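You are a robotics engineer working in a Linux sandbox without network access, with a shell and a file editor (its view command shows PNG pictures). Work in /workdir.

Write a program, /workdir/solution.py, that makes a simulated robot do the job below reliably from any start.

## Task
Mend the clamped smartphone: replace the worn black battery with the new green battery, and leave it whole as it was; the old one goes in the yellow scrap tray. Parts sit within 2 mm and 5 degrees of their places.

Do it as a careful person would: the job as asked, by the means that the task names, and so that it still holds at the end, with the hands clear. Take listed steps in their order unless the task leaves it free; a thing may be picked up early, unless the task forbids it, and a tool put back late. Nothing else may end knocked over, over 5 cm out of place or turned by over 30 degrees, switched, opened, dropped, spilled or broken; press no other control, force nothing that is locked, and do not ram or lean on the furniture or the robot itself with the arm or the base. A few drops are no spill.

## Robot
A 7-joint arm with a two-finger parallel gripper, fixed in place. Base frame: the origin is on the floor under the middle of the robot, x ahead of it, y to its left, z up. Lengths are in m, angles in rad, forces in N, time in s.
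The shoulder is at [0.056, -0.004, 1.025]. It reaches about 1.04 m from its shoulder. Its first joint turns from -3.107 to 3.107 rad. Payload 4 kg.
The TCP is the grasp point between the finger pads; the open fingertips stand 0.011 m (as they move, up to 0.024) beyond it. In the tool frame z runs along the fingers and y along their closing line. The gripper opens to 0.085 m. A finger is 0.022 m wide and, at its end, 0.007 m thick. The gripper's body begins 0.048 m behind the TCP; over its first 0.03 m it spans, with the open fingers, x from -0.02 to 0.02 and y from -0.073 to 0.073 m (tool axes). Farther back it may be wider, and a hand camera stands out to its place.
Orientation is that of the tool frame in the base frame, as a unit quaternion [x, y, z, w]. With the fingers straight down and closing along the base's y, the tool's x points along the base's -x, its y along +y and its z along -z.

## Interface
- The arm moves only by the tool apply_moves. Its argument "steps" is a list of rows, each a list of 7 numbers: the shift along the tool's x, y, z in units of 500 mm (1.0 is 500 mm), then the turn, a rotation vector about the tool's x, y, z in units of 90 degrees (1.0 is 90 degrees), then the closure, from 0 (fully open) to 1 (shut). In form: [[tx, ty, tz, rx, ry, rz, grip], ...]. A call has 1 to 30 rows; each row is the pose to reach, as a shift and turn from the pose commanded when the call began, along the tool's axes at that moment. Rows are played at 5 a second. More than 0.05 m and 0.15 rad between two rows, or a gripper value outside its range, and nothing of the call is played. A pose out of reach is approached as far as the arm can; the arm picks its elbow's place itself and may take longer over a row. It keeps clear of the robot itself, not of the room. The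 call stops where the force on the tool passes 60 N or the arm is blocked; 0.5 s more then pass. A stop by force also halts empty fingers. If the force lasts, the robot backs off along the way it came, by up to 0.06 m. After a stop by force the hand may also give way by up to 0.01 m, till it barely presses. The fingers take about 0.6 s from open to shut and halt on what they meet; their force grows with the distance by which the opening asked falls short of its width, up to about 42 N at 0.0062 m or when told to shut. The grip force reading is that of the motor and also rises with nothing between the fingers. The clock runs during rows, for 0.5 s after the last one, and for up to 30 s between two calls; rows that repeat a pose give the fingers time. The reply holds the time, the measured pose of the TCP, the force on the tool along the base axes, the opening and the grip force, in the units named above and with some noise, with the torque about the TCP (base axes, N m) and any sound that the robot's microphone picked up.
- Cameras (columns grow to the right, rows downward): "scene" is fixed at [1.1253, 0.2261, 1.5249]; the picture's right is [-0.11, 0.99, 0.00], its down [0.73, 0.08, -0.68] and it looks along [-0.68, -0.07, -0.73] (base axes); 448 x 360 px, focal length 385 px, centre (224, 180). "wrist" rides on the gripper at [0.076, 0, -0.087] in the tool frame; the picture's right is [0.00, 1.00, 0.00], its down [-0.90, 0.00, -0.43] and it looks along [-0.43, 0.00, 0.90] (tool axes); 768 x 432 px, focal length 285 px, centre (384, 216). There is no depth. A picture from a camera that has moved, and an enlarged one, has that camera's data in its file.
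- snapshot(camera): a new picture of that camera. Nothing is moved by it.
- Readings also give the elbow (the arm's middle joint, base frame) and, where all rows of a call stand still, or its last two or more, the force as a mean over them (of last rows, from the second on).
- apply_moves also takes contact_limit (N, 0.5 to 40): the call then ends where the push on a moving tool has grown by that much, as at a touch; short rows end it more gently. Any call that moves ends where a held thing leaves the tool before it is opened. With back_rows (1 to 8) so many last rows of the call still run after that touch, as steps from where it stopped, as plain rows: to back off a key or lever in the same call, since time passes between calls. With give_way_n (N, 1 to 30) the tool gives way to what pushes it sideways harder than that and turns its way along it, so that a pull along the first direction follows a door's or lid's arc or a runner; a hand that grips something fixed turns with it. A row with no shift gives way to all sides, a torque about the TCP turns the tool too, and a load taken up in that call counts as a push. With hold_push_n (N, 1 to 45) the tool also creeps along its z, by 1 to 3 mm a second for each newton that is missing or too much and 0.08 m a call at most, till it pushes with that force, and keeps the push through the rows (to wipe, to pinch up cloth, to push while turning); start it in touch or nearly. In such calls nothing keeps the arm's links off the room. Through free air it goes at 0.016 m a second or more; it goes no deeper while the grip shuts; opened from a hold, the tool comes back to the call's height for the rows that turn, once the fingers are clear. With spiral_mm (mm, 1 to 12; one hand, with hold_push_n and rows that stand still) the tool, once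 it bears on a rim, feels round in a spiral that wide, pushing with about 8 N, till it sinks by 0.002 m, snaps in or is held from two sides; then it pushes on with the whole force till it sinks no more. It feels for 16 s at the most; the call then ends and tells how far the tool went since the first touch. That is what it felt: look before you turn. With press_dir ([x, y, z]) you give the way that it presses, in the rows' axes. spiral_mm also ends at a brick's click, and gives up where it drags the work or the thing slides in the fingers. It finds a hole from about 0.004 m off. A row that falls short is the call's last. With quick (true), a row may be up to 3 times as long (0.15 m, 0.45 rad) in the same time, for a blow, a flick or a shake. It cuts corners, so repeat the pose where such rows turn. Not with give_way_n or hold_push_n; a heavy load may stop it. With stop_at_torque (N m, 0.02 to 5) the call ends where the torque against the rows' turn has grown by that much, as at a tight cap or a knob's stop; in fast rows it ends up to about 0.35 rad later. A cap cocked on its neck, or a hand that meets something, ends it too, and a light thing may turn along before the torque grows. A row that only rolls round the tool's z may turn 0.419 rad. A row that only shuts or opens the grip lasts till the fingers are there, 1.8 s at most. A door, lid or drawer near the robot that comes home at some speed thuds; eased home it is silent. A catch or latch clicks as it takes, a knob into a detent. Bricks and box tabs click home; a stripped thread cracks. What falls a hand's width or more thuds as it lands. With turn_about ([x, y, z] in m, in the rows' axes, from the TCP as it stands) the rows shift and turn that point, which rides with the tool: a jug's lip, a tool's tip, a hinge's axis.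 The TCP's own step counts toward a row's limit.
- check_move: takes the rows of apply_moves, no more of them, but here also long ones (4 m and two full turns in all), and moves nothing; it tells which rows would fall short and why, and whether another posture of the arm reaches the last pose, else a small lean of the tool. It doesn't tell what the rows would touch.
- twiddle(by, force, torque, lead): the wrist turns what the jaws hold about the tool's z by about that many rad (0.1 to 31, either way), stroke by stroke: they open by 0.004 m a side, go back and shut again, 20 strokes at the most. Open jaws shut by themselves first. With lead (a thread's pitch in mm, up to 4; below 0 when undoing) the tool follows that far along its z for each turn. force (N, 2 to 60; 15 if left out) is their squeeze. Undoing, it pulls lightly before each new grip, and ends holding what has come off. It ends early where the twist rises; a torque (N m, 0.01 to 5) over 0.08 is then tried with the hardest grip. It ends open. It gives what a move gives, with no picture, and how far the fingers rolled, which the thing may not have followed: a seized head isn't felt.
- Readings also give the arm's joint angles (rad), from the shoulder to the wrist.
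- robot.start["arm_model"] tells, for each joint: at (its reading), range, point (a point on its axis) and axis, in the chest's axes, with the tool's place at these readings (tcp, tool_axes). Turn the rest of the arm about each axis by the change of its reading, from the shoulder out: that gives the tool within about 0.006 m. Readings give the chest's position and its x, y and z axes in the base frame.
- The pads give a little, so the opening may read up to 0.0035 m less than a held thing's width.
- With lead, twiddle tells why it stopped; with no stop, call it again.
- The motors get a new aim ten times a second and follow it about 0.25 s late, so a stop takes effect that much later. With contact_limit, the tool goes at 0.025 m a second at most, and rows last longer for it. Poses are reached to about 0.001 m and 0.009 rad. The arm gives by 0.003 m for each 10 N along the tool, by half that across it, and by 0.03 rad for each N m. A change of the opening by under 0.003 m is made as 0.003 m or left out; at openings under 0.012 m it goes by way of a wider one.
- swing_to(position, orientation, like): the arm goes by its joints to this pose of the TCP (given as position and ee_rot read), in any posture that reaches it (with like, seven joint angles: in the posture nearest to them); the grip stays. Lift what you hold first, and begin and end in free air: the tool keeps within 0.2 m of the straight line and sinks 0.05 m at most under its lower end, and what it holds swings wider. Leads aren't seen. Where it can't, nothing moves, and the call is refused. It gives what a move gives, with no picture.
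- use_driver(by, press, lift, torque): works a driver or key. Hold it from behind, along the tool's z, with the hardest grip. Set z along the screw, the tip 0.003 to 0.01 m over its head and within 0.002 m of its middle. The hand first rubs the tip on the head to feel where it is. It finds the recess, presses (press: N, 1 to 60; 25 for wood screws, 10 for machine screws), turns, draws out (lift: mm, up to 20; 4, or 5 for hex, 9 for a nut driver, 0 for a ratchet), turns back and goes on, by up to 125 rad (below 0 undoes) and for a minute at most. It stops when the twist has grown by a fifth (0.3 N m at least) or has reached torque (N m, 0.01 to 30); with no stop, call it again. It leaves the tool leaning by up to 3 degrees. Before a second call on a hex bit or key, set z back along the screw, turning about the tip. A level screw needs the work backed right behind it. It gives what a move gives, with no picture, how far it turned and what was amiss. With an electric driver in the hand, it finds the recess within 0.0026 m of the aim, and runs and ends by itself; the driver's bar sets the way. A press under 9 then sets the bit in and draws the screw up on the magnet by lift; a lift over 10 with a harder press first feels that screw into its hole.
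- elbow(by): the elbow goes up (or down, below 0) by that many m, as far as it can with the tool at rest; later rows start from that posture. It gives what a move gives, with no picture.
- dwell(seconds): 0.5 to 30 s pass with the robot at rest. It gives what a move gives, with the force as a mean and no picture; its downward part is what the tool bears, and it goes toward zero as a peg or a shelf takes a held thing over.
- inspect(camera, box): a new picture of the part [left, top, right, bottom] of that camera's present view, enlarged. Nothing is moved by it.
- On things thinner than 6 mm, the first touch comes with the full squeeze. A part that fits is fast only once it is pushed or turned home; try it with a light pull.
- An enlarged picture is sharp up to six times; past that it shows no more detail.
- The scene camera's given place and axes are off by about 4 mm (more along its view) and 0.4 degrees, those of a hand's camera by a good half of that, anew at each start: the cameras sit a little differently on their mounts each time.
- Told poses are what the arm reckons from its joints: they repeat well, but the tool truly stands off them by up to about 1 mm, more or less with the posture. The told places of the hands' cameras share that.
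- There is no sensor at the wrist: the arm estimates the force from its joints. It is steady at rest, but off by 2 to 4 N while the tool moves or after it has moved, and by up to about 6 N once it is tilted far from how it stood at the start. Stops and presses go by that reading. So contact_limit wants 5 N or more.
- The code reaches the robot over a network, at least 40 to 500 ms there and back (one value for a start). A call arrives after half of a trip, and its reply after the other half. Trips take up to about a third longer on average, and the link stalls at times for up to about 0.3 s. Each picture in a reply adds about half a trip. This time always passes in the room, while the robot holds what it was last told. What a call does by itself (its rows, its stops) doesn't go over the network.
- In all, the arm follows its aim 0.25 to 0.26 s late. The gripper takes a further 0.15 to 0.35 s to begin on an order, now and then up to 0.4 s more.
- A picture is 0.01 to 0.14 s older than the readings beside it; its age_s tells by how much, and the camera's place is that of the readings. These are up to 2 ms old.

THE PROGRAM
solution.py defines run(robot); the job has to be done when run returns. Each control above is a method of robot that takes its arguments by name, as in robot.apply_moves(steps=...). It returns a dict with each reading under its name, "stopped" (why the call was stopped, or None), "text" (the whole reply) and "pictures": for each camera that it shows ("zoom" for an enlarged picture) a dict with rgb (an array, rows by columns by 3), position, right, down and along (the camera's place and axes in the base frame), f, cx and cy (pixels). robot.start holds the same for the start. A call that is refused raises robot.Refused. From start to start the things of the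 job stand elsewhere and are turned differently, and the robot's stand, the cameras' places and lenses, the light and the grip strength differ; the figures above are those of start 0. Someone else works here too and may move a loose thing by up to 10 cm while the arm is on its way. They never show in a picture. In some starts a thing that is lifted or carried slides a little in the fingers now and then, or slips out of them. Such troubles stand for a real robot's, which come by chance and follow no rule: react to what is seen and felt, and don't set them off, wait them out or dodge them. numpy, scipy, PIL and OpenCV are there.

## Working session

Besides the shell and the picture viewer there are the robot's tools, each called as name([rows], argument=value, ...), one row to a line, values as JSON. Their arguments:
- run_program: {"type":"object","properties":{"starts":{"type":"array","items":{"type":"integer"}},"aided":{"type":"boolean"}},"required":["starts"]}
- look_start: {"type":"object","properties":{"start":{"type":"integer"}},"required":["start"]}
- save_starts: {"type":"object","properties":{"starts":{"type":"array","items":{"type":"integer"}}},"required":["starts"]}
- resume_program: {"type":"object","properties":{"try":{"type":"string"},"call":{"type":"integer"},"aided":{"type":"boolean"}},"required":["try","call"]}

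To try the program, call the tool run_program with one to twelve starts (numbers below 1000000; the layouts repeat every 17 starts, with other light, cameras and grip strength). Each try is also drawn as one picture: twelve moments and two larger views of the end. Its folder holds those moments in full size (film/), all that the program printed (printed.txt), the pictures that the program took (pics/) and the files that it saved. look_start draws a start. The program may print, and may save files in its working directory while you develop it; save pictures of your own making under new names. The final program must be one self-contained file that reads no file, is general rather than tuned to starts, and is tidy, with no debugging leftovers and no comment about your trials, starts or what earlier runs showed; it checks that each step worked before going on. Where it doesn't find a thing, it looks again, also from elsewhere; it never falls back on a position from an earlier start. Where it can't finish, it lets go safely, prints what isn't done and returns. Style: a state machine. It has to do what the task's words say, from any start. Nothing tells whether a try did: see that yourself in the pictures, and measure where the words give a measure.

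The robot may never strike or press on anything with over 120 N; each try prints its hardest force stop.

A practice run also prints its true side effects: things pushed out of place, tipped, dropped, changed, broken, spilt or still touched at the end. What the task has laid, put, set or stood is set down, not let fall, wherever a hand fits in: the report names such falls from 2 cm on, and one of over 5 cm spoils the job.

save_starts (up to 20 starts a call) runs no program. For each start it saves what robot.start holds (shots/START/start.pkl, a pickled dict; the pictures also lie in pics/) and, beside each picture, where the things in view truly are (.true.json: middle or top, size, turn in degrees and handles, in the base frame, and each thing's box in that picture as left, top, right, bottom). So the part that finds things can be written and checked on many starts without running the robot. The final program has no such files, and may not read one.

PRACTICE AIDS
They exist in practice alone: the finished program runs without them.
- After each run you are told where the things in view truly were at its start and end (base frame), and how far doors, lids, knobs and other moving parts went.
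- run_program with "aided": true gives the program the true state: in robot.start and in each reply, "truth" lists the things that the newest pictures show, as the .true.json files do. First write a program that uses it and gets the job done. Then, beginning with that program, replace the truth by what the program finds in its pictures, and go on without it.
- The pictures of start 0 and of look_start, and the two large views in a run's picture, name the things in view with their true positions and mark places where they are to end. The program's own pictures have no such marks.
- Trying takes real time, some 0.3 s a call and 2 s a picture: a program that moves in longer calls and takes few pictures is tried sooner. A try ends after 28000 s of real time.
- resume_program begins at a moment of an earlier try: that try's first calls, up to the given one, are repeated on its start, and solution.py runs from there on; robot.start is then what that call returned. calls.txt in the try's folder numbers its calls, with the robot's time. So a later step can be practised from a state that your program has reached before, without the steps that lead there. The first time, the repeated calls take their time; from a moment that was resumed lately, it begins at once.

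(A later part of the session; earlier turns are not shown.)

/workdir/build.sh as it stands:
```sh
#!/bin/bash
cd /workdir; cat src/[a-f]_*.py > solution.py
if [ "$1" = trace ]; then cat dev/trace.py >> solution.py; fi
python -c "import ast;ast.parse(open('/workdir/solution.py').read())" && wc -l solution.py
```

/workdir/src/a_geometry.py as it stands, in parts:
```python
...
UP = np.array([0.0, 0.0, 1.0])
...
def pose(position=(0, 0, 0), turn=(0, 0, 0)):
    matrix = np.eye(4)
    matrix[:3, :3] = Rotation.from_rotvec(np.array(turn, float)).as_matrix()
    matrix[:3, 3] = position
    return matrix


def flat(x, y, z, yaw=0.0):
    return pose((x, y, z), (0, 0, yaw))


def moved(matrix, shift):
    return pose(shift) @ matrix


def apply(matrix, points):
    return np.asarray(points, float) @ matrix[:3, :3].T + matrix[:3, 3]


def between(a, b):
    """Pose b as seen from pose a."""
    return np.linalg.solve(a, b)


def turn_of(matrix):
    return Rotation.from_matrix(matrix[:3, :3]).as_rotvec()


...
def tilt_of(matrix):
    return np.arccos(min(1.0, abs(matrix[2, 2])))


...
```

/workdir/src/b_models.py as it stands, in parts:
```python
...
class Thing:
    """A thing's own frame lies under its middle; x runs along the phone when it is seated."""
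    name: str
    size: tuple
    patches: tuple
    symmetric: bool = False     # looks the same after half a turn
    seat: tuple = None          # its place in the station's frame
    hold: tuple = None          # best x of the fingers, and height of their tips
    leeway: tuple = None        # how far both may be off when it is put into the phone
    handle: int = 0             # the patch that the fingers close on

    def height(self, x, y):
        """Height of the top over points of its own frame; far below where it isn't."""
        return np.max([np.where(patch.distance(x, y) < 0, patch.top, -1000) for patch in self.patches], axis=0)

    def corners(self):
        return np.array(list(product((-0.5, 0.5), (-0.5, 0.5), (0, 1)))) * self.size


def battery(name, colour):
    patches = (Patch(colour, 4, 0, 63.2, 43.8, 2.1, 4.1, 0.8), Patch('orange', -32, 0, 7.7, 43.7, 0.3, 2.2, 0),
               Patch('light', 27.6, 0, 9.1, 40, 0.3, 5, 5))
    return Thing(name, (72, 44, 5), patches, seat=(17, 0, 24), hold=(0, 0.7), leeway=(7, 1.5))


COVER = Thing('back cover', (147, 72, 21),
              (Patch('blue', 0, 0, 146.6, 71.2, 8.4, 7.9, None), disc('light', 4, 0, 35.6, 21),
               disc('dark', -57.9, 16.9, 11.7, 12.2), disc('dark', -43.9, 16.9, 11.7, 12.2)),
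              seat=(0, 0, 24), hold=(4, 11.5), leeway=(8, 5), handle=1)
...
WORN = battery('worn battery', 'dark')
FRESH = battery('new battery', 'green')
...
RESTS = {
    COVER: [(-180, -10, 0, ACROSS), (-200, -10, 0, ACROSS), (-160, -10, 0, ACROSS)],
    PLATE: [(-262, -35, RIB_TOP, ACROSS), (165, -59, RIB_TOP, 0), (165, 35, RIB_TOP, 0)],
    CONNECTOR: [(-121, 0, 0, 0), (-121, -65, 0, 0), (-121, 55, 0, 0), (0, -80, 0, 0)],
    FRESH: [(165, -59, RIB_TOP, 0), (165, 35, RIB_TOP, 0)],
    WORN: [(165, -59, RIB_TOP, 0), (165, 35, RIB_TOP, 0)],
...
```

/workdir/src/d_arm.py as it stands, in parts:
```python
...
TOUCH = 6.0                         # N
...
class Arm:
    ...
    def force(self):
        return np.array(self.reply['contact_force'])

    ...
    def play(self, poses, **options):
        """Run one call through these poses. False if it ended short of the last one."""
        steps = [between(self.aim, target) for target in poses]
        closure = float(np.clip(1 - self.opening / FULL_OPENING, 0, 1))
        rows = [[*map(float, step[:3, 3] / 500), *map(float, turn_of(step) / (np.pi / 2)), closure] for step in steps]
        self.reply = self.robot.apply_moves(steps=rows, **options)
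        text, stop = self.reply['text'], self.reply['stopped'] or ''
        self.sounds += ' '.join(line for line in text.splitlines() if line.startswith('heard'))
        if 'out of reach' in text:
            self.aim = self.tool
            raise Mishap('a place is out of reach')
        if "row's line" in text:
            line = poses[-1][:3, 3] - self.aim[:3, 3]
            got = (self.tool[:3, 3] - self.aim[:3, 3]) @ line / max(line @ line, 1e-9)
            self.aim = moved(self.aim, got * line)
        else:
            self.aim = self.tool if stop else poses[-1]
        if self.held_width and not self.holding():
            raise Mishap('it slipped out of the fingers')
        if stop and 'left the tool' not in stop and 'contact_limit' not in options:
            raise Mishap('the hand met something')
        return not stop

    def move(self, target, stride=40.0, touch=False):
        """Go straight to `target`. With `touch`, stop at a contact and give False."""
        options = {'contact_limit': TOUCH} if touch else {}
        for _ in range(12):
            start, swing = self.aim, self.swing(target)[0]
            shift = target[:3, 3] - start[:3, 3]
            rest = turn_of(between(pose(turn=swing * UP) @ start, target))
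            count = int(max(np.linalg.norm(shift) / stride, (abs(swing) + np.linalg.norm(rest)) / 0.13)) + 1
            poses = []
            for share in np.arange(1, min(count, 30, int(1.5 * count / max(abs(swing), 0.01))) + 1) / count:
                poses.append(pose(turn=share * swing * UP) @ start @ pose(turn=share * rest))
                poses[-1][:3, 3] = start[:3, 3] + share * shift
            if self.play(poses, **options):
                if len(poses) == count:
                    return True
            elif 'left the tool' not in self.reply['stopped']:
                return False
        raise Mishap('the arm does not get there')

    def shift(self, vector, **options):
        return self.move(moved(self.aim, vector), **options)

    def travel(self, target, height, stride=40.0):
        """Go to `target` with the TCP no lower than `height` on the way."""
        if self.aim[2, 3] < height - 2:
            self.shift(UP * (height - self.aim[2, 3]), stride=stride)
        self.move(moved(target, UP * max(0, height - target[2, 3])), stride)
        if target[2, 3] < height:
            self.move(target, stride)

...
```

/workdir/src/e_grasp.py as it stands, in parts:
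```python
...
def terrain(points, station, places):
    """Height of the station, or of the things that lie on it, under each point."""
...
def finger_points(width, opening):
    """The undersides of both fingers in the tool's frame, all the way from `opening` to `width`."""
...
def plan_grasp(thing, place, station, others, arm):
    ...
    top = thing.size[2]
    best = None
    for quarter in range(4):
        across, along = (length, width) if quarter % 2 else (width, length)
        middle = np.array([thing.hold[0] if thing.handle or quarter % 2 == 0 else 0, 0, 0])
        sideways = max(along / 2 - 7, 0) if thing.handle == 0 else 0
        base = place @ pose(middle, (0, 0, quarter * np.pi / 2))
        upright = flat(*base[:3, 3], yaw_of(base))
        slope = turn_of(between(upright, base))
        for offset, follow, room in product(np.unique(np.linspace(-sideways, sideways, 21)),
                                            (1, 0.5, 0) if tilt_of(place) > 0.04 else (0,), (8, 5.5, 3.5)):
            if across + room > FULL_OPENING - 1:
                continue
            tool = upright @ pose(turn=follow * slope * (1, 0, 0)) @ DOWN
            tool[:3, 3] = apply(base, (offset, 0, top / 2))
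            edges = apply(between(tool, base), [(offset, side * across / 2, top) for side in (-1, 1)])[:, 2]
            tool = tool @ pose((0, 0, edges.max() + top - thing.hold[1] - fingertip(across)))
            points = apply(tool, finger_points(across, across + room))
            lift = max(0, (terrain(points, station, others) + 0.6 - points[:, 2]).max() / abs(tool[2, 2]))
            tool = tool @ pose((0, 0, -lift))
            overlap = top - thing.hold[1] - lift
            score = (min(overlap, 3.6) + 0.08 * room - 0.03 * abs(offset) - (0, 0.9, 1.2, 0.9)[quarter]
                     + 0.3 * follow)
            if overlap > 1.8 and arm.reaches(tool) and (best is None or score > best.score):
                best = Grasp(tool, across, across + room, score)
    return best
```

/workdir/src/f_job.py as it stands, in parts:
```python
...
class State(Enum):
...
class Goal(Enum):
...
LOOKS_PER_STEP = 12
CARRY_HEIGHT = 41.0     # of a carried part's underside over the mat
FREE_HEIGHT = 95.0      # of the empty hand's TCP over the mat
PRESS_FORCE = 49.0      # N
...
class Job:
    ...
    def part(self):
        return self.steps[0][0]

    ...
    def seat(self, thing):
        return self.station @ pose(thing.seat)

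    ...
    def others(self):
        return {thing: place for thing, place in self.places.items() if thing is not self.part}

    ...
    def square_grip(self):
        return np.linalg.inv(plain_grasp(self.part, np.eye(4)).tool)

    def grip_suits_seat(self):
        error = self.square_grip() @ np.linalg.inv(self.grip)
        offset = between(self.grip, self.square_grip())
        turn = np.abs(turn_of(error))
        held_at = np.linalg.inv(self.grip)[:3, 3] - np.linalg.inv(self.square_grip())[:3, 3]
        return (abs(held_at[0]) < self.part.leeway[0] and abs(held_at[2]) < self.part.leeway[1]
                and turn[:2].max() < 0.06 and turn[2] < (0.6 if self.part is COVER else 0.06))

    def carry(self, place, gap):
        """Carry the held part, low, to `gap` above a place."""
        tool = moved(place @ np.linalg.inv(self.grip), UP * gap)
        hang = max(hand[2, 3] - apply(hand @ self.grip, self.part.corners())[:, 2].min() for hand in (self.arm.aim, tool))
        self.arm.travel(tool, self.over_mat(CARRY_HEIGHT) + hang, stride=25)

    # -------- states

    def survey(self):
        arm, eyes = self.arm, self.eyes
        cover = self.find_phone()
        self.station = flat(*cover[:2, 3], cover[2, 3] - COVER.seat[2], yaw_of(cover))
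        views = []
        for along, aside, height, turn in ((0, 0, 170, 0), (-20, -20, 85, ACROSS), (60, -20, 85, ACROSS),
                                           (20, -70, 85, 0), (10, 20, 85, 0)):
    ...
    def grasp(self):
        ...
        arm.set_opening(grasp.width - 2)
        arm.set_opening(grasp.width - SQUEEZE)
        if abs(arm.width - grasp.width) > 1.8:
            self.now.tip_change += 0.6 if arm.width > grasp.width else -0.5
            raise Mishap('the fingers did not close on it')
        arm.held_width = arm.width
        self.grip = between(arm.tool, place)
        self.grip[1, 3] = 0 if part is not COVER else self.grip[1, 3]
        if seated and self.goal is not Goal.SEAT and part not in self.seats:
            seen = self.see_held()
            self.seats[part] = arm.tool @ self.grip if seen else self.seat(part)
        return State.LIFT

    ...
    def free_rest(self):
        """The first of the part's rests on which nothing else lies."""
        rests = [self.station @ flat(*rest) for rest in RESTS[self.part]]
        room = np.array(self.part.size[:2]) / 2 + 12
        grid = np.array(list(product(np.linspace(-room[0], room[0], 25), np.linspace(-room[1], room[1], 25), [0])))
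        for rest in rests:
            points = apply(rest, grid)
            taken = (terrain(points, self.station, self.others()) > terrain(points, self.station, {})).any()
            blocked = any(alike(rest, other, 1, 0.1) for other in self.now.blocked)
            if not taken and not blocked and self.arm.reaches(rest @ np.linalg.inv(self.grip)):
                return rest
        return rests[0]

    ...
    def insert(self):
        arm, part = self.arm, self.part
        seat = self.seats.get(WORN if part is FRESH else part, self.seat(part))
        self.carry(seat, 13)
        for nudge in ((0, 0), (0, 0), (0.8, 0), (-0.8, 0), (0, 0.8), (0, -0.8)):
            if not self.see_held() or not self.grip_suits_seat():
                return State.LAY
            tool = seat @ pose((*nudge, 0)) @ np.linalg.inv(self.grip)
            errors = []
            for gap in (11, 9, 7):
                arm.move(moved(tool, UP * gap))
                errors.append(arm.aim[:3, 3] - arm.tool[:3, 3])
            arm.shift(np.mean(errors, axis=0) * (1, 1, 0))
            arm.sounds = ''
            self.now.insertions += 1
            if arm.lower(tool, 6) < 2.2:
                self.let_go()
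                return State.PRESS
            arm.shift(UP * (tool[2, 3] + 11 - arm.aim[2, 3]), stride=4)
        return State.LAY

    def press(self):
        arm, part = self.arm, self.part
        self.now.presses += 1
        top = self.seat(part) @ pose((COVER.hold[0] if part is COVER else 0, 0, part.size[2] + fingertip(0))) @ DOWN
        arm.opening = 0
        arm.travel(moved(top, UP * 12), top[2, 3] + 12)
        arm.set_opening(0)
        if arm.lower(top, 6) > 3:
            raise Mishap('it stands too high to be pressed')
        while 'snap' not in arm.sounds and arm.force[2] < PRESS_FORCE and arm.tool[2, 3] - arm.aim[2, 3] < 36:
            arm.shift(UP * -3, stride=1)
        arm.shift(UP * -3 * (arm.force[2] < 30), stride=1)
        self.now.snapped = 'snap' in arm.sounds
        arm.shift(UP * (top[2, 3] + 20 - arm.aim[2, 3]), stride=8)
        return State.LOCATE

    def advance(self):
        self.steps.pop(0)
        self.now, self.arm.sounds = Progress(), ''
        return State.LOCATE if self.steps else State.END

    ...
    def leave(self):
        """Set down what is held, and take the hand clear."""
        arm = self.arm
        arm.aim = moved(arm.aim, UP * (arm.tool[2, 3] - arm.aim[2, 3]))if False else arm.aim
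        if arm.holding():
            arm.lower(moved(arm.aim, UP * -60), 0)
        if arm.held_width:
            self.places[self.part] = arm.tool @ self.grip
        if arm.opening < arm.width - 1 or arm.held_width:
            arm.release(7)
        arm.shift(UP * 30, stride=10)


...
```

```bash
cd /workdir; grep -v "^    mv" runs/016_start0/trace.txt | grep -v "     fit" | head -130 | cut -c1-170; grep "fit back cover 5" runs/016_start0/trace.txt
```

```text
== survey back cover t=0.0 call=1
      TRUE new green battery (533.0 320.0 762.0 | 0.0 0.0 -47.0) tilt 17
      TRUE phone back cover (421.0 407.0 786.0 | 0.0 0.0 -45.0) tilt 0
      TRUE scrap tray (594.0 211.0 762.0 | 0.0 0.0 -45.0) tilt 0
  lowered gap 2.34
== locate back cover t=24.9 call=20
  measured back cover (-0.2 -0.4 24.0 | 0.1 -0.3 -0.1)
== grasp back cover t=27.4 call=24
  held True part (-0.0 -0.3 23.8 | 0.4 -0.1 -0.1) offset [0.18 0.19 0.39] [0.4 0.2 0. ]
== lift back cover t=36.4 call=31
      TRUE phone back cover (-0.4 -0.5 36.0 | 0.0 0.0 -0.1) tilt 0
  held True part (-0.3 -0.4 36.0 | 0.4 -0.1 -0.1) offset [-0.02  0.38  0.4 ] [0.5 0.2 0.1]
== lay back cover t=39.4 call=34
      TRUE phone back cover (-178.6 -10.0 11.0 | -0.0 -0.0 -90.1) tilt 0
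  held True part (-179.4 -9.4 11.0 | -0.3 0.8 -89.8) offset [0.39 0.13 0.04] [-0.2 -0.3  0.1]
  lowered gap 0.10
== locate back cover t=51.2 call=43
      TRUE phone back cover (-178.6 -10.0 -0.0 | -0.0 -0.0 -90.1) tilt 0
  measured back cover (-179.4 -10.3 -0.4 | 0.3 0.2 -89.8)
== advance back cover t=57.2 call=49
== locate coil plate t=57.2 call=49
      TRUE battery connector (-20.2 -0.5 27.0 | 0.0 0.0 -0.1) tilt 0
      TRUE charging coil plate (29.3 -0.6 29.0 | 0.0 0.0 -0.1) tilt 0
      TRUE worn black battery (17.3 0.1 24.0 | 0.0 0.0 -0.1) tilt 0
  measured coil plate (29.1 -0.5 29.5 | -0.5 0.3 -0.1)
== grasp coil plate t=62.3 call=53
  held True part (29.5 -0.5 28.8 | 0.2 0.2 0.0) offset [0.55 0.27 0.6 ] [-0.1 -0.2  0.3]
== lift coil plate t=70.3 call=60
      TRUE charging coil plate (28.6 -1.3 40.0 | 0.0 0.0 -0.1) tilt 0
  held True part (28.7 -0.9 39.5 | -0.2 0.3 0.1) offset [0.74 0.42 1.41] [ 0.  -0.4  0.2]
== lay coil plate t=73.6 call=63
      TRUE charging coil plate (-260.7 -35.3 20.0 | -0.0 -0.0 -90.1) tilt 0
  held True part (-261.0 -35.5 18.9 | -0.0 0.0 -89.7) offset [0.61 0.35 1.26] [-0.1 -0.4  0.2]
  lowered gap -0.93
== locate coil plate t=85.0 call=71
      TRUE charging coil plate (-260.7 -35.3 7.0 | -0.0 -0.0 -90.1) tilt 0
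  measured coil plate (-261.0 -35.2 6.2 | -0.4 0.4 -90.2)
== advance coil plate t=91.0 call=77
== locate connector t=91.0 call=77
  measured connector (-21.2 -0.3 26.9 | -0.8 0.1 -0.2)
== grasp connector t=96.1 call=81
  held True part (-20.9 -0.2 26.6 | 0.0 -1.1 -0.0) offset [0.88 0.06 0.49] [-0.  1.  0.]
== lift connector t=104.7 call=89
      TRUE battery connector (-20.9 0.2 33.0 | 0.0 0.0 -0.1) tilt 0
  held True part (-21.2 -0.4 32.9 | -0.0 -0.1 -0.0) offset [0.44 0.13 0.4 ] [-0.   0.1  0. ]
== lay connector t=106.3 call=91
      TRUE battery connector (-119.9 0.4 12.0 | 0.0 0.0 -0.1) tilt 0
  held True part (-120.5 -0.1 11.6 | -0.0 -0.0 0.0) offset [0.38 0.22 0.35] [-0.  -0.1  0. ]
  lowered gap 0.17
== locate connector t=116.1 call=99
      TRUE battery connector (-119.9 0.4 -0.0 | 0.0 0.0 -0.1) tilt 0
  measured connector (-120.6 0.2 0.0 | -0.8 0.9 -0.2)
== advance connector t=119.9 call=104
== locate worn battery t=119.9 call=104
  measured scrap tray (260.3 -16.3 -0.0 | -0.0 -0.0 -0.5)
  measured worn battery (17.2 -0.3 24.4 | -0.0 0.4 0.0)
== grasp worn battery t=131.9 call=116
      TRUE worn black battery (17.3 0.1 24.0 | 0.0 0.0 -0.1) tilt 0
  held True part (18.0 -0.2 23.2 | -0.1 -0.5 -0.3) offset [-0.18  0.02  0.91] [-0.   0.5 -0.2]
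== lift worn battery t=140.8 call=124
      TRUE worn black battery (17.3 0.1 30.0 | 0.0 0.0 -0.1) tilt 0
  held True part (16.7 -0.4 31.2 | -0.0 0.5 -0.0) offset [ 0.68  0.07 -0.71] [ 0.1 -0.5 -0. ]
== lay worn battery t=143.1 call=126
      TRUE worn black battery (261.2 -16.6 27.0 | 0.0 0.0 -0.1) tilt 1
  held True part (261.3 -16.1 27.5 | 0.2 -0.5 -0.3) offset [ 0.19  0.33 -0.15] [ 0.2 -0.1  0.1]
  lowered gap 0.32
== locate worn battery t=156.0 call=134
      TRUE worn black battery (260.5 -15.9 4.0 | 0.0 0.0 -0.1) tilt 0
  measured scrap tray (260.3 -16.4 -0.0 | -0.0 0.0 -0.5)
  measured worn battery (260.8 -15.7 4.6 | 0.3 0.9 -0.3)
== advance worn battery t=163.3 call=143
== locate new battery t=163.3 call=143
  measured new battery (140.3 18.5 6.7 | 16.6 0.2 -2.4)
== grasp new battery t=171.0 call=149
  plan ('(140.2 15.3 26.1 | 8.3 -0.2 -2.3)', 44, 52, np.float64(4.39)) 0.9s
== lift new battery t=185.3 call=160
      TRUE new green battery (140.4 16.8 6.0 | 0.0 0.0 -2.1) tilt 16
  held True part (140.4 17.6 12.7 | 16.5 0.3 -2.3) offset [-0.03  2.62 -3.02] [ 8.1 -0.8 -0.2]
== lay new battery t=186.8 call=162
      TRUE new green battery (165.7 -59.6 9.0 | 0.0 0.0 0.9) tilt 13
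  held True part (166.1 -59.3 18.3 | 4.5 -11.9 1.4) offset [ 3.33  3.84 -3.52] [12.4 10.9  0.3]
  lowered gap 2.86
== locate new battery t=197.7 call=171
      TRUE new green battery (165.0 -58.9 7.0 | 0.0 0.0 -0.1) tilt 0
  measured new battery (165.1 -58.7 7.2 | -0.2 -0.2 0.3)
== grasp new battery t=201.2 call=176
  plan ('(165.1 -58.6 29.4 | 0.0 -0.0 0.3)', 44, 52, np.float64(4.24)) 0.3s
== lift new battery t=209.9 call=182
      TRUE new green battery (165.0 -58.9 13.0 | 0.0 0.0 -0.1) tilt 0
  held True part (165.4 -59.0 12.7 | 0.1 0.2 0.3) offset [-0.7   0.26  0.1 ] [ 0.  -0.2 -0.2]
== insert new battery t=211.3 call=184
      TRUE new green battery (17.3 0.1 35.0 | 0.0 0.0 -0.1) tilt 1
  held True part (17.2 -0.7 35.8 | -0.0 -1.0 -0.2) offset [-0.2   0.51 -0.42] [ 0.1  0.2 -0.1]
  lowered gap 5.73
      TRUE new green battery (18.7 0.1 34.0 | 0.0 0.0 -0.1) tilt 0
  held True part (17.8 0.1 34.5 | -0.0 -0.2 -0.3) offset [ 0.05  0.34 -0.68] [ 0.2 -0.  -0.2]
  lowered gap 2.58
      TRUE new green battery (18.7 0.1 33.0 | 0.0 0.0 -0.1) tilt 1
  held True part (18.2 -0.2 34.3 | -0.3 -0.7 -0.3) offset [-0.02  0.25 -0.47] [ 0.2  0.1 -0. ]
  lowered gap 5.76
      TRUE new green battery (20.1 0.1 33.0 | 0.0 0.0 -0.1) tilt 1
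  held True part (19.6 0.2 34.3 | -0.3 -0.8 -0.3) offset [-0.11  0.08 -0.62] [ 0.3  0.1 -0. ]
  lowered gap 2.43
      TRUE new green battery (18.0 -0.6 33.0 | 0.0 0.0 -0.1) tilt 1
  held True part (18.1 -0.3 34.0 | -0.3 -0.8 -0.3) offset [-0.19  0.05 -0.11] [ 0.2  0.  -0. ]
  lowered gap 1.72
== press new battery t=253.2 call=227
  lowered gap 0.60
== locate new battery t=274.7 call=242
      TRUE new green battery (17.3 0.1 24.0 | 0.0 0.0 -0.1) tilt 0
  measured new battery (17.4 0.1 24.7 | 0.0 0.1 -0.0)
== press new battery t=277.6 call=247
  lowered gap -0.20
== locate new battery t=300.0 call=262
  measured new battery (17.7 0.0 23.9 | 0.0 -0.5 -0.1)
== grasp new battery t=303.1 call=267
== lift new battery t=311.0 call=273
      TRUE new green battery (18.0 -0.6 30.0 | 0.0 0.0 -0.1) tilt 0
  held True part (17.6 -0.5 30.2 | 0.1 0.0 0.0) offset [ 0.6   0.24 -0.1 ] [ 0.  -0.1  0.2]
== insert new battery t=312.4 call=275
      TRUE new green battery (18.7 -1.3 35.0 | 0.0 0.0 -0.1) tilt 1
  held True part (18.5 -1.3 35.9 | -0.3 -0.5 0.1) offset [ 0.71  0.16 -0.18] [-0.1  0.   0.2]
  lowered gap 2.38
      TRUE new green battery (18.0 -0.6 34.0 | 0.0 0.0 -0.1) tilt 0
  held True part (17.6 -0.1 34.2 | -0.2 -0.3 -0.5) offset [0.41 0.05 0.13] [ 0.1 -0.   0.2]
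  lowered gap 2.07
== press new battery t=329.7 call=293
  lowered gap 0.90
== locate new battery t=351.2 call=308
      TRUE new green battery (17.3 0.1 24.0 | 0.0 0.0 -0.1) tilt 0
     fit back cover 5 (0.0 0.0 24.0 | 0.0 0.0 -0.0) -> (-1.0 2.0 23.5 | 0.0 -0.0 -0.1) q 0.95 [ 0.85 -0.98 -0.01] [0.03 0.11 0.19]
     fit back cover 5 (-1.0 2.0 25.9 | 0.0 -0.0 -0.1) -> (-1.0 2.0 25.9 | 0.0 -0.0 -0.1) q 0.95 [-0.03  0.98 -2.11] [-0.01  0.01  0.01]
```

```bash
cd /workdir; awk '/== press new battery t=253/,/== insert new battery t=312/' runs/016_start0/trace.txt | grep -v "     fit" | cut -c1-150; grep -n "heard" runs/016_start0/trace.txt | cut -c1-170; awk '/== lift worn/,/== lay worn/' runs/016_start0/trace.txt | cut -c1-150
```

```text
== press new battery t=253.2 call=227
    mv (17.3 -0.7 65.4 | -0.2 -0.2 -0.0) e [ 0.3 -0.7  0.4] F [-2  1 -1] w 0.0 gf 33
    mv (17.2 -0.8 65.3 | -0.3 -0.2 -0.2) e [ 0.2 -0.8  0.3] F [-2  1 -1] w 0.0 gf 33
    mv (17.9 -0.7 53.6 | -0.3 -0.2 -0.2) e [ 0.9 -0.7  0. ] F [-1  1  0] w 0.0 gf 33 stopped in row 9: the force on the tool changed by as much as was
  lowered gap 0.60
    mv (17.7 -0.6 53.5 | -0.2 -0.3 -0.2) e [ 0.7 -0.6  2.9] F [-2  0  6] w 0.0 gf 32
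    mv (17.6 -0.6 52.7 | -0.2 -0.3 -0.2) e [ 0.6 -0.6  5.1] F [-3 -2 10] w 0.0 gf 32
    mv (17.7 -0.6 52.5 | -0.1 -0.1 -0.2) e [ 0.7 -0.6  7.9] F [-4 -3 14] w 0.0 gf 32
    mv (17.7 -0.6 52.5 | -0.1 -0.1 -0.2) e [ 0.7 -0.6 10.9] F [-5 -4 19] w 0.0 gf 32
    mv (17.7 -0.6 52.4 | -0.1 -0.1 -0.2) e [ 0.7 -0.6 13.8] F [-6 -6 24] w 0.0 gf 32
    mv (17.7 -0.6 52.4 | -0.0 -0.3 -0.2) e [ 0.7 -0.6 16.8] F [-7 -7 30] w 0.0 gf 31
    mv (17.7 -0.6 52.4 | -0.0 -0.3 -0.2) e [ 0.7 -0.6 19.8] F [-8 -9 35] w 0.0 gf 31
    mv (17.7 -0.6 52.4 | 0.1 -0.2 -0.2) e [ 0.7 -0.6 22.8] F [-10 -10  40] w 0.0 gf 31
    mv (17.7 -0.6 52.4 | 0.1 -0.2 -0.2) e [ 0.7 -0.6 25.8] F [-10 -12  45] w 0.0 gf 31
    mv (17.6 -0.7 52.3 | 0.1 -0.2 -0.2) e [ 0.6 -0.7 28.7] F [-12 -13  50] w 0.0 gf 31
    mv (17.6 -0.7 52.3 | 0.1 -0.2 -0.2) e [ 0.6 -0.7 28.7] F [-12 -13  50] w 0.0 gf 32
    mv (17.0 -0.6 73.2 | -0.2 -0.1 -0.2) e [-0.  -0.6  0.2] F [ 0  0 -2] w 0.0 gf 34
== locate new battery t=274.7 call=242
    mv (18.1 -0.9 95.0 | -0.2 -0.2 -0.0) e [ 1.1 -0.9 -0. ] F [ 0  0 -1] w 0.0 gf 33
    mv (18.1 -51.6 115.3 | 0.2 -0.2 -0.2) e [ 0.6 -1.4  0.3] F [-2  2  0] w 84.8 gf 0
      TRUE new green battery (17.3 0.1 24.0 | 0.0 0.0 -0.1) tilt 0
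    mv (17.5 -0.9 114.4 | -0.1 -0.0 -0.2) e [-0.  -0.8 -0.6] F [-1  0 -1] w 84.8 gf 0
  measured new battery (17.4 0.1 24.7 | 0.0 0.1 -0.0)
== press new battery t=277.6 call=247
    mv (17.8 -0.6 65.3 | -0.1 0.1 -0.2) e [ 0.8 -0.6  0.3] F [-3  1 -1] w 0.0 gf 33
    mv (17.9 -0.6 65.3 | -0.3 0.0 -0.2) e [ 0.9 -0.6  0.3] F [-3  1 -1] w 0.0 gf 34
    mv (17.8 -1.2 52.8 | -0.3 0.0 -0.2) e [ 0.8 -1.2  0. ] F [-2  0  0] w 0.0 gf 31 stopped in row 10: the force on the tool changed by as much as was
  lowered gap -0.20
    mv (17.9 -1.1 52.8 | -0.3 0.0 -0.2) e [ 0.9 -1.1  3. ] F [-4 -1  5] w 0.0 gf 32
    mv (17.9 -1.1 52.7 | -0.1 -0.0 -0.2) e [ 0.9 -1.1  5.9] F [-5 -3 10] w 0.0 gf 32
    mv (17.9 -1.1 52.7 | -0.1 -0.0 -0.2) e [ 0.9 -1.1  8.9] F [-6 -4 16] w 0.0 gf 32
    mv (17.8 -1.2 52.7 | -0.1 -0.0 -0.2) e [ 0.8 -1.2 11.9] F [-7 -6 21] w 0.0 gf 31
    mv (17.9 -1.3 52.6 | 0.2 -0.2 -0.2) e [ 0.9 -1.3 14.8] F [-8 -7 26] w 0.0 gf 32
    mv (17.9 -1.3 52.6 | 0.2 -0.2 -0.2) e [ 0.9 -1.3 17.8] F [-9 -9 31] w 0.0 gf 31
    mv (17.8 -1.3 52.6 | 0.2 -0.2 -0.2) e [ 0.8 -1.3 20.8] F [-10 -10  36] w 0.0 gf 31
    mv (17.8 -1.3 52.6 | 0.3 -0.1 -0.2) e [ 0.8 -1.3 23.8] F [-11 -12  41] w 0.0 gf 31
    mv (17.8 -1.3 52.6 | 0.3 -0.1 -0.2) e [ 0.8 -1.3 26.8] F [-12 -13  46] w 0.0 gf 32
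    mv (17.8 -1.3 52.5 | 0.4 -0.2 -0.2) e [ 0.8 -1.3 29.7] F [-14 -14  52] w 0.0 gf 32
    mv (17.8 -1.3 52.5 | 0.4 -0.2 -0.2) e [ 0.8 -1.3 29.7] F [-14 -14  52] w 0.0 gf 31
    mv (17.3 -1.3 72.7 | 0.0 -0.0 -0.2) e [ 0.3 -1.3 -0.3] F [-2 -1 -1] w 0.0 gf 33
== locate new battery t=300.0 call=262
    mv (17.9 -0.8 95.6 | 0.0 -0.0 -0.2) e [ 0.9 -0.8  0.6] F [-1  1 -1] w 0.0 gf 33
    mv (17.8 -51.0 114.4 | 0.4 -0.2 -0.2) e [ 0.5 -1.  -0.3] F [-1 -1  0] w 85.1 gf 0
    mv (17.2 -1.1 114.2 | 0.0 -0.1 -0.2) e [-0.1 -1.1 -0.5] F [-3  0 -1] w 85.1 gf 0
  measured new battery (17.7 0.0 23.9 | 0.0 -0.5 -0.1)
== grasp new battery t=303.1 call=267
    mv (18.3 -0.9 79.4 | 0.0 -0.1 -0.2) e [ 0.6 -0.9 -0.6] F [-1 -1 -1] w 52.5 gf 0
    mv (18.2 -1.2 59.7 | 0.0 -0.1 -0.2) e [ 0.5 -1.2 -0.7] F [-2  1 -2] w 52.5 gf 0
    mv (18.3 -1.3 59.8 | 0.0 -0.1 -0.2) e [ 0.6 -1.3 -0.6] F [-2  1 -2] w 52.5 gf 0
    mv (18.2 -0.6 46.5 | 0.0 -0.1 -0.2) e [ 0.7 -1.2 -0.1] F [-2  0 -2] w 52.5 gf 0
    mv (18.2 -0.3 46.7 | 0.0 -0.1 -0.2) e [ 0.7 -1.   0.1] F [-2  0 -2] w 44.2 gf 20
    mv (18.2 -0.3 46.8 | 0.0 -0.1 -0.2) e [ 0.7 -1.   0.2] F [-2  0 -2] w 44.2 gf 40
== lift new battery t=311.0 call=273
    mv (18.2 -0.3 52.5 | 0.0 -0.1 -0.2) e [ 0.7 -1.  -0.1] F [ 0  0 -2] w 44.2 gf 40
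      TRUE new green battery (18.0 -0.6 30.0 | 0.0 0.0 -0.1) tilt 0
  held True part (17.6 -0.5 30.2 | 0.1 0.0 0.0) offset [ 0.6   0.24 -0.1 ] [ 0.  -0.1  0.2]
== insert new battery t=312.4 call=275
44:    mv (3.7 -0.3 70.7 | -0.0 0.1 -0.2) e [ 0.3 -0.3  0.1] F [-2  0 -2] w 35.2 gf 40 heard: pop
93:    mv (29.5 -0.4 58.3 | -0.2 -0.1 -0.0) e [0.5 0.1 0.2] F [-1 -1  1] w 56.0 gf 39 heard: pop
138:    mv (-23.8 -0.3 58.3 | 0.0 -0.0 -0.0) e [ 0.6 -0.   0.4] F [ 0  1 -1] w 24.0 gf 40 heard: pop
== lift worn battery t=140.8 call=124
    mv (17.6 -0.3 52.8 | -0.1 -0.0 -0.0) e [ 0.8 -0.4  0.2] F [-1  0 -2] w 44.2 gf 40
      TRUE worn black battery (17.3 0.1 30.0 | 0.0 0.0 -0.1) tilt 0
     fit worn battery 1 (18.0 -0.4 29.5 | -0.1 -0.5 -0.3) -> (16.9 -0.3 31.0 | -0.0 0.4 -0.0) q 0.69
     fit worn battery 1 (30.0 -0.4 29.6 | -0.2 -14.9 -0.3) -> (25.6 -0.3 33.3 | -0.2 -17.7 -0.2) q 0.10
     fit worn battery 1 (30.0 -0.4 29.6 | -0.1 -0.5 -0.3) -> (31.6 -0.4 31.8 | -0.2 -1.5 -0.3) q 0.07
     fit worn battery 1 (30.0 -0.4 29.6 | -0.1 13.8 -0.3) -> (27.3 -1.1 32.2 | -0.4 20.1 -1.0) q 0.21
     fit worn battery 1 (24.0 -0.4 29.5 | -0.2 -14.9 -0.3) -> (17.0 -0.3 30.7 | -0.0 0.1 -0.0) q 0.68
     fit worn battery 1 (24.0 -0.4 29.5 | -0.1 -0.5 -0.3) -> (16.9 -0.3 30.9 | -0.0 0.3 -0.0) q 0.69
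     fit worn battery 1 (24.0 -0.4 29.5 | -0.1 13.8 -0.3) -> (18.7 -0.3 34.6 | -0.1 10.5 -0.2) q 0.24
     fit worn battery 1 (18.0 -0.4 29.5 | -0.2 -14.9 -0.3) -> (17.0 -0.3 30.8 | -0.0 0.2 -0.0) q 0.69
     fit worn battery 1 (18.0 -0.4 29.5 | -0.1 -0.5 -0.3) -> (16.8 -0.4 31.0 | -0.0 0.4 -0.0) q 0.69
     fit worn battery 1 (18.0 -0.4 29.5 | -0.1 13.8 -0.3) -> (12.7 -0.3 31.3 | -0.2 13.5 -0.2) q 0.39
     fit worn battery 1 (12.0 -0.4 29.5 | -0.2 -14.9 -0.3) -> (16.9 -0.3 30.9 | -0.0 0.3 -0.0) q 0.69
     fit worn battery 1 (12.0 -0.4 29.5 | -0.1 -0.5 -0.3) -> (16.7 -0.4 31.2 | -0.0 0.5 -0.0) q 0.69
     fit worn battery 1 (12.0 -0.4 29.5 | -0.1 13.8 -0.3) -> (12.1 -0.4 32.3 | -0.2 14.0 -0.2) q 0.39
     fit worn battery 1 (6.0 -0.4 29.5 | -0.2 -14.9 -0.3) -> (6.0 -0.5 25.8 | -0.3 -8.5 -0.3) q 0.26
     fit worn battery 1 (6.0 -0.4 29.5 | -0.1 -0.5 -0.3) -> (3.5 -0.3 31.5 | -0.2 -2.3 -0.1) q 0.25
     fit worn battery 1 (6.0 -0.4 29.5 | -0.1 13.8 -0.3) -> (7.3 -0.4 29.0 | -0.1 15.8 -0.3) q 0.11
  held True part (16.7 -0.4 31.2 | -0.0 0.5 -0.0) offset [ 0.68  0.07 -0.71] [ 0.1 -0.5 -0. ]
== lay worn battery t=143.1 call=126
```

```bash
cd /workdir; python - <<'E'
def sub(p, a, b, n=1):
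    s=open(p).read(); assert a in s, (p,a); open(p,'w').write(s.replace(a,b) if n==0 else s.replace(a,b,n))
sub('src/b_models.py',"""    handle: int = 0             # the patch that the fingers close on
""","""    handle: int = 0             # the patch that the fingers close on
    snaps: bool = True          # is heard going home; otherwise it only sinks to its floor
""")
sub('src/b_models.py',"leeway=(7, 1.5))","leeway=(7, 1.5), snaps=False)")
sub('src/d_arm.py',"""        else:
            self.aim = self.tool if stop else poses[-1]
""","""        else:
            self.aim = self.tool if stop else poses[-1]
            error = between(self.aim, self.tool)
            if np.linalg.norm(error[:3, 3]) < 2 and len(poses) > 1 and not options:
                self.aim = self.aim @ pose(0.3 * error[:3, 3], 0.3 * turn_of(error))     # the reckoning drifts
""")
sub('src/e_grasp.py',"""        slope = turn_of(between(upright, base))
        for offset, follow, room in product(np.unique(np.linspace(-sideways, sideways, 21)),
                                            (1, 0.5, 0) if tilt_of(place) > 0.04 else (0,), (8, 5.5, 3.5)):
""","""        slope = turn_of(between(upright, base))[0]
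        skews = [skew for skew in (0, 0.05, 0.1, 0.2) if skew < abs(slope) - 0.03] + [abs(slope)]
        for offset, skew, room in product(np.unique(np.linspace(-sideways, sideways, 21)), skews, (8, 5.5, 3.5)):
""")
sub('src/e_grasp.py',"pose(turn=follow * slope * (1, 0, 0))","pose(turn=(slope - np.sign(slope) * skew, 0, 0))")
sub('src/e_grasp.py',"""                     + 0.3 * follow)""","""                     - 3 * skew - (1.2 if skew > 0.11 else 0))""")
s=open('src/f_job.py').read()
i=s.index("    def grip_suits_seat"); j=s.index("    # -------- states")
s=s[:i]+'''    def grip_suits_seat(self):
        square = self.square_grip()
        turn = np.abs(turn_of(square @ np.linalg.inv(self.grip)))
        x, _, z = np.abs(np.linalg.inv(self.grip) - np.linalg.inv(square))[:3, 3]
        return (x < self.part.leeway[0] and z < self.part.leeway[1]
                and turn[:2].max() < 0.06 and turn[2] < (0.6 if self.part is COVER else 0.06))

    def carry(self, place, gap):
        """Carry the held part to `gap` above a place, only as high as the way there needs."""
        start, end = self.arm.aim, moved(place @ np.linalg.inv(self.grip), UP * gap)
        box = np.array(list(product(np.linspace(-0.5, 0.5, 30), np.linspace(-0.5, 0.5, 20), [0])))
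        load = np.vstack([apply(self.grip, box * np.add(self.part.size, 6)), finger_points(self.arm.width, self.arm.width)])
        height = 0
        for tool in self.arm.path(start, end, 40):
            points = apply(tool, load)
            height = max(height, tool[2, 3] + 7 + (terrain(points, self.station, self.others()) - points[:, 2]).max())
        self.arm.travel(end, height, stride=25)

'''+s[j:]
s=s.replace("CARRY_HEIGHT = 41.0     # of a carried part's underside over the mat\n","")
s=s.replace("""        if seated and self.goal is not Goal.SEAT and part not in self.seats:""","""        if seated and self.goal is Goal.ASIDE and part not in self.seats:""")
s=s.replace("self.seats.get(WORN if part is FRESH else part, self.seat(part))","self.seats.get(part, self.seat(part))")
s=s.replace("""            errors = []
            for gap in (11, 9, 7):
                arm.move(moved(tool, UP * gap))
                errors.append(arm.aim[:3, 3] - arm.tool[:3, 3])
            arm.shift(np.mean(errors, axis=0) * (1, 1, 0))
""","""            for gap in (11, 9, 7):
                arm.move(moved(tool, UP * gap), stride=1)
""")
i=s.index("        while 'snap' not in arm.sounds"); j=s.index("    def advance")
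s=s[:i]+'''
        def home():
            return 'snap' in arm.sounds if part.snaps else arm.force[2] > 18 and arm.tool[2, 3] < top[2, 3] + 0.45

        while not home() and arm.force[2] < PRESS_FORCE and arm.tool[2, 3] - arm.aim[2, 3] < 36:
            arm.shift(np.r_[0.1 * arm.force[:2], -3], stride=1)
        self.now.snapped = home()
        arm.move(top, stride=8)
        arm.shift(UP * 20)
        return State.LOCATE

'''+s[j:]
s=s.replace("""        arm.aim = moved(arm.aim, UP * (arm.tool[2, 3] - arm.aim[2, 3]))if False else arm.aim
""","")
s=s.replace("""        rests = [self.station @ flat(*rest) for rest in RESTS[self.part]]
""","""        rests = [self.station @ flat(*rest) for rest in RESTS[self.part]]
        if self.part is FRESH:
            rests.sort(key=lambda rest: np.linalg.norm(rest[:3, 3] - self.arm.tool[:3, 3]))
""")
open('src/f_job.py','w').write(s)
s=open('src/d_arm.py').read()
i=s.index("    def move(self"); j=s.index("            if self.play(poses")
s=s[:i]+'''    def path(self, start, target, count):
        """`count` poses along the straight way, turning the way that the last joint allows."""
        swing = self.swing(target)[0]
        rest = turn_of(between(pose(turn=swing * UP) @ start, target))
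        poses = []
        for share in np.arange(1, count + 1) / count:
            poses.append(pose(turn=share * swing * UP) @ start @ pose(turn=share * rest))
            poses[-1][:3, 3] = (1 - share) * start[:3, 3] + share * target[:3, 3]
        return poses

    def move(self, target, stride=40.0, touch=False):
        """Go straight to `target`. With `touch`, stop at a contact and give False."""
        options = {'contact_limit': TOUCH} if touch else {}
        for _ in range(12):
            turn = abs(self.swing(target)[0]) + np.arccos(min(1, self.aim[:3, 2] @ target[:3, 2]))
            count = int(max(np.linalg.norm(target[:3, 3] - self.aim[:3, 3]) / stride, turn / 0.13)) + 1
            poses = self.path(self.aim, target, count)[:min(30, int(1.8 * count / max(turn, 0.01)))]
'''+s[j:]
open('src/d_arm.py','w').write(s)
E
./build.sh trace
```

```text
1073 solution.py
```

run_program(starts=[1,9,7,15], aided=true)

```text
start 1: the program ran to its end; ended at 793 s after 515 calls; force stops 0; side effects: none; picture: runs/017_start1/film.png
truly, at the start (base frame, m): new green battery middle [0.596, 0.279, 0.768], turned -59.0 degrees; phone back cover middle [0.491, 0.407, 0.797], turned -45.0 degrees; yellow scrap tray top [0.682, 0.221, 0.766], turned -48.0 degrees
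truly, at the end (base frame, m): phone back cover middle [0.491, 0.407, 0.797], turned -45.0 degrees; worn black battery middle [0.682, 0.222, 0.768], turned -48.0 degrees; yellow scrap tray top [0.682, 0.221, 0.766], turned -48.0 degrees; white phone middle [0.491, 0.647, 0.764], turned 45.0 degrees; scrap tray middle [0.682, 0.221, 0.772], turned -48.0 degrees; tester charge key middle [0.727, 0.571, 0.786], slid to -0.0 (shut 0.0, open 0.001); battery tester switch middle [0.754, 0.543, 0.786], turned to -14.0 degrees (shut -14.0, open 14.0); battery tester middle [0.788, 0.654, 0.799], turned -45.0 degrees
truly, parts that move: tester charge key slides from 0 (shut) to 1 (open) mm: -0 at the start, -0 to -0 on the way, -0 at the end; battery tester switch turns from -14 (shut) to 14 (open) degrees: -14 at the start, -14 to -14 on the way, -14 at the end; warming plate switch turns from -14 (shut) to 14 (open) degrees: -14 at the start, -14 to -14 on the way, -14 at the end; tester contact lid turns from 0 (shut) to 105 (open) degrees: -0 at the start, -0 to -0 on the way, -0 at the end; UV lamp drawer slides from 0 (shut) to 165 (open) mm: 0 at the start, 0 to 0 on the way, 0 at the end; UV lamp start key slides from 0 (shut) to 1 (open) mm: -0 at the start, -0 to -0 on the way, -0 at the end; warming plate dial turns from 0 (shut) to 180 (open) degrees: 0 at the start, 0 to 0 on the way, 0 at the end
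connector: the connector is not to be seen
connector: the connector is not to be seen
connector: the connector is not to be seen
new battery: the fingers did not close on it
new battery: the fingers did not close on it
new battery: the fingers did not close on it
Done: the new battery is in, the phone is whole, the worn battery is in the scrap tray.

start 9: the program ran to its end; ended at 601 s after 340 calls; force stops 0; side effects: none; picture: runs/017_start9/film.png
truly, at the start (base frame, m): new green battery middle [0.55, 0.254, 0.764], turned -31.0 degrees; phone back cover middle [0.456, 0.371, 0.797], turned -45.0 degrees; yellow scrap tray top [0.632, 0.178, 0.766], turned -48.0 degrees; scrap tray middle [0.632, 0.178, 0.772], turned -48.0 degrees; white phone middle [0.456, 0.612, 0.764], turned 45.0 degrees; tester charge key middle [0.692, 0.536, 0.786], slid to -0.0 (shut 0.0, open 0.001); battery tester switch middle [0.719, 0.507, 0.786], turned to -14.0 degrees (shut -14.0, open 14.0)
truly, at the end (base frame, m): new green battery middle [0.549, 0.255, 0.764], turned -31.0 degrees; battery connector middle [0.37, 0.457, 0.764], turned -45.0 degrees; phone back cover middle [0.322, 0.492, 0.773], turned -135.0 degrees; worn black battery middle [0.632, 0.179, 0.768], turned -48.0 degrees; yellow scrap tray top [0.632, 0.178, 0.766], turned -48.0 degrees; scrap tray middle [0.632, 0.178, 0.772], turned -48.0 degrees; battery tester switch middle [0.719, 0.507, 0.786], turned to -14.0 degrees (shut -14.0, open 14.0); tester charge key middle [0.692, 0.536, 0.786], slid to -0.0 (shut 0.0, open 0.001); phone leaflet middle [0.798, 0.018, 0.829], turned -46.0 degrees; white phone middle [0.456, 0.612, 0.764], turned 45.0 degrees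; screen cloth middle [0.92, 0.21, 0.761], its own corners [[0.812, 0.208, 0.761], [0.919, 0.106, 0.761], [1.023, 0.21, 0.761], [0.916, 0.312, 0.761]], 100% lying open; battery tester middle [0.753, 0.619, 0.799], turned -45.0 degrees; UV lamp drawer middle [0.909, 0.464, 0.78], slid to 0.0 (shut 0.0, open 0.165)
truly, parts that move: tester charge key slides from 0 (shut) to 1 (open) mm: -0 at the start, -0 to -0 on the way, -0 at the end; battery tester switch turns from -14 (shut) to 14 (open) degrees: -14 at the start, -14 to -14 on the way, -14 at the end; warming plate switch turns from -14 (shut) to 14 (open) degrees: -14 at the start, -14 to -14 on the way, -14 at the end; warming plate dial turns from 0 (shut) to 180 (open) degrees: 0 at the start, 0 to 0 on the way, 0 at the end; tester contact lid turns from 0 (shut) to 105 (open) degrees: -0 at the start, -0 to -0 on the way, -0 at the end; UV lamp drawer slides from 0 (shut) to 165 (open) mm: 0 at the start, 0 to 0 on the way, 0 at the end; UV lamp start key slides from 0 (shut) to 1 (open) mm: -0 at the start, -0 to -0 on the way, -0 at the end; ultrasonic bath lid turns from 0 (shut) to 105 (open) degrees: -0 at the start, -0 to -0 on the way, -0 at the end
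new battery: the fingers came down on something
new battery: the fingers came down on something
new battery: the fingers came down on something
new battery: the fingers came down on something
new battery: the fingers came down on something
new battery: the fingers did not close on it
new battery: the fingers came down on something
new battery: the fingers came down on something
new battery: the fingers came down on something
new battery: the fingers came down on something
new battery: the fingers came down on something
new battery: the fingers came down on something
Not done: the new battery is not pressed home in the phone.
Not done: the connector is not pressed home in the phone.
Not done: the coil plate is not pressed home in the phone.
Not done: the back cover is not pressed home in the phone.

start 7: the program ran to its end; ended at 403 s after 321 calls; force stops 0; side effects: none; picture: runs/017_start7/film.png
truly, at the start (base frame, m): new green battery middle [0.483, 0.33, 0.771], turned -44.0 degrees; phone back cover middle [0.421, 0.477, 0.797], turned -45.0 degrees; yellow scrap tray top [0.599, 0.272, 0.766], turned -47.0 degrees
truly, at the end (base frame, m): phone back cover middle [0.421, 0.477, 0.797], turned -45.0 degrees; worn black battery middle [0.599, 0.272, 0.768], turned -48.0 degrees; yellow scrap tray top [0.599, 0.272, 0.766], turned -47.0 degrees; white phone middle [0.42, 0.718, 0.764], turned 45.0 degrees; scrap tray middle [0.599, 0.272, 0.772], turned -47.0 degrees; tester charge key middle [0.657, 0.642, 0.786], slid to -0.0 (shut 0.0, open 0.001); battery tester switch middle [0.684, 0.613, 0.786], turned to -14.0 degrees (shut -14.0, open 14.0); warming plate switch middle [0.559, 0.779, 0.797], turned to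 -14.0 degrees (shut -14.0, open 14.0); warming plate dial middle [0.516, 0.813, 0.797], turned to 0.0 degrees (shut 0.0, open 180.0); charger lead middle [0.431, 0.833, 0.762]; battery tester middle [0.717, 0.725, 0.799], turned -45.0 degrees; tester contact lid middle [0.729, 0.736, 0.834], turned to -0.0 degrees (shut 0.0, open 105.0)
truly, parts that move: battery tester switch turns from -14 (shut) to 14 (open) degrees: -14 at the start, -14 to -14 on the way, -14 at the end; warming plate switch turns from -14 (shut) to 14 (open) degrees: -14 at the start, -14 to -14 on the way, -14 at the end; warming plate dial turns from 0 (shut) to 180 (open) degrees: 0 at the start, 0 to 0 on the way, 0 at the end; tester charge key slides from 0 (shut) to 1 (open) mm: -0 at the start, -0 to -0 on the way, -0 at the end; tester contact lid turns from 0 (shut) to 105 (open) degrees: -0 at the start, -0 to -0 on the way, -0 at the end; UV lamp start key slides from 0 (shut) to 1 (open) mm: -0 at the start, -0 to -0 on the way, -0 at the end; UV lamp drawer slides from 0 (shut) to 165 (open) mm: 0 at the start, 0 to 0 on the way, 0 at the end; bit case lid turns from 0 (shut) to 120 (open) degrees: -0 at the start, -0 to -0 on the way, -0 at the end
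worn battery: it slipped out of the fingers
Done: the new battery is in, the phone is whole, the worn battery is in the scrap tray.

start 15: the program ran to its end; ended at 549 s after 509 calls; force stops 0; side effects: none; picture: runs/017_start15/film.png
truly, at the start (base frame, m): new green battery middle [0.653, 0.352, 0.768], turned -54.0 degrees; phone back cover middle [0.562, 0.478, 0.797], turned -45.0 degrees; yellow scrap tray top [0.736, 0.273, 0.766], turned -39.0 degrees
truly, at the end (base frame, m): phone back cover middle [0.562, 0.478, 0.797], turned -45.0 degrees; worn black battery middle [0.736, 0.273, 0.768], turned -39.0 degrees; yellow scrap tray top [0.736, 0.273, 0.766], turned -39.0 degrees; white phone middle [0.562, 0.718, 0.764], turned 45.0 degrees; scrap tray middle [0.736, 0.273, 0.772], turned -39.0 degrees; tester charge key middle [0.798, 0.642, 0.786], slid to -0.0 (shut 0.0, open 0.001); battery tester switch middle [0.825, 0.613, 0.786], turned to -14.0 degrees (shut -14.0, open 14.0); battery tester middle [0.859, 0.725, 0.799], turned -45.0 degrees
truly, parts that move: tester charge key slides from 0 (shut) to 1 (open) mm: -0 at the start, -0 to -0 on the way, -0 at the end; battery tester switch turns from -14 (shut) to 14 (open) degrees: -14 at the start, -14 to -14 on the way, -14 at the end; UV lamp drawer slides from 0 (shut) to 165 (open) mm: 0 at the start, 0 to 0 on the way, 0 at the end; UV lamp start key slides from 0 (shut) to 1 (open) mm: -0 at the start, -0 to -0 on the way, -0 at the end; warming plate dial turns from 0 (shut) to 180 (open) degrees: 0 at the start, 0 to 0 on the way, 0 at the end; warming plate switch turns from -14 (shut) to 14 (open) degrees: -14 at the start, -14 to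 -14 on the way, -14 at the end; tester contact lid turns from 0 (shut) to 105 (open) degrees: -0 at the start, -0 to -0 on the way, -0 at the end
connector: the connector is not to be seen
connector: the connector is not to be seen
connector: the connector is not to be seen
connector: the connector is not to be seen
connector: the connector is not to be seen
worn battery: a place is out of reach
Done: the new battery is in, the phone is whole, the worn battery is in the scrap tray.
```

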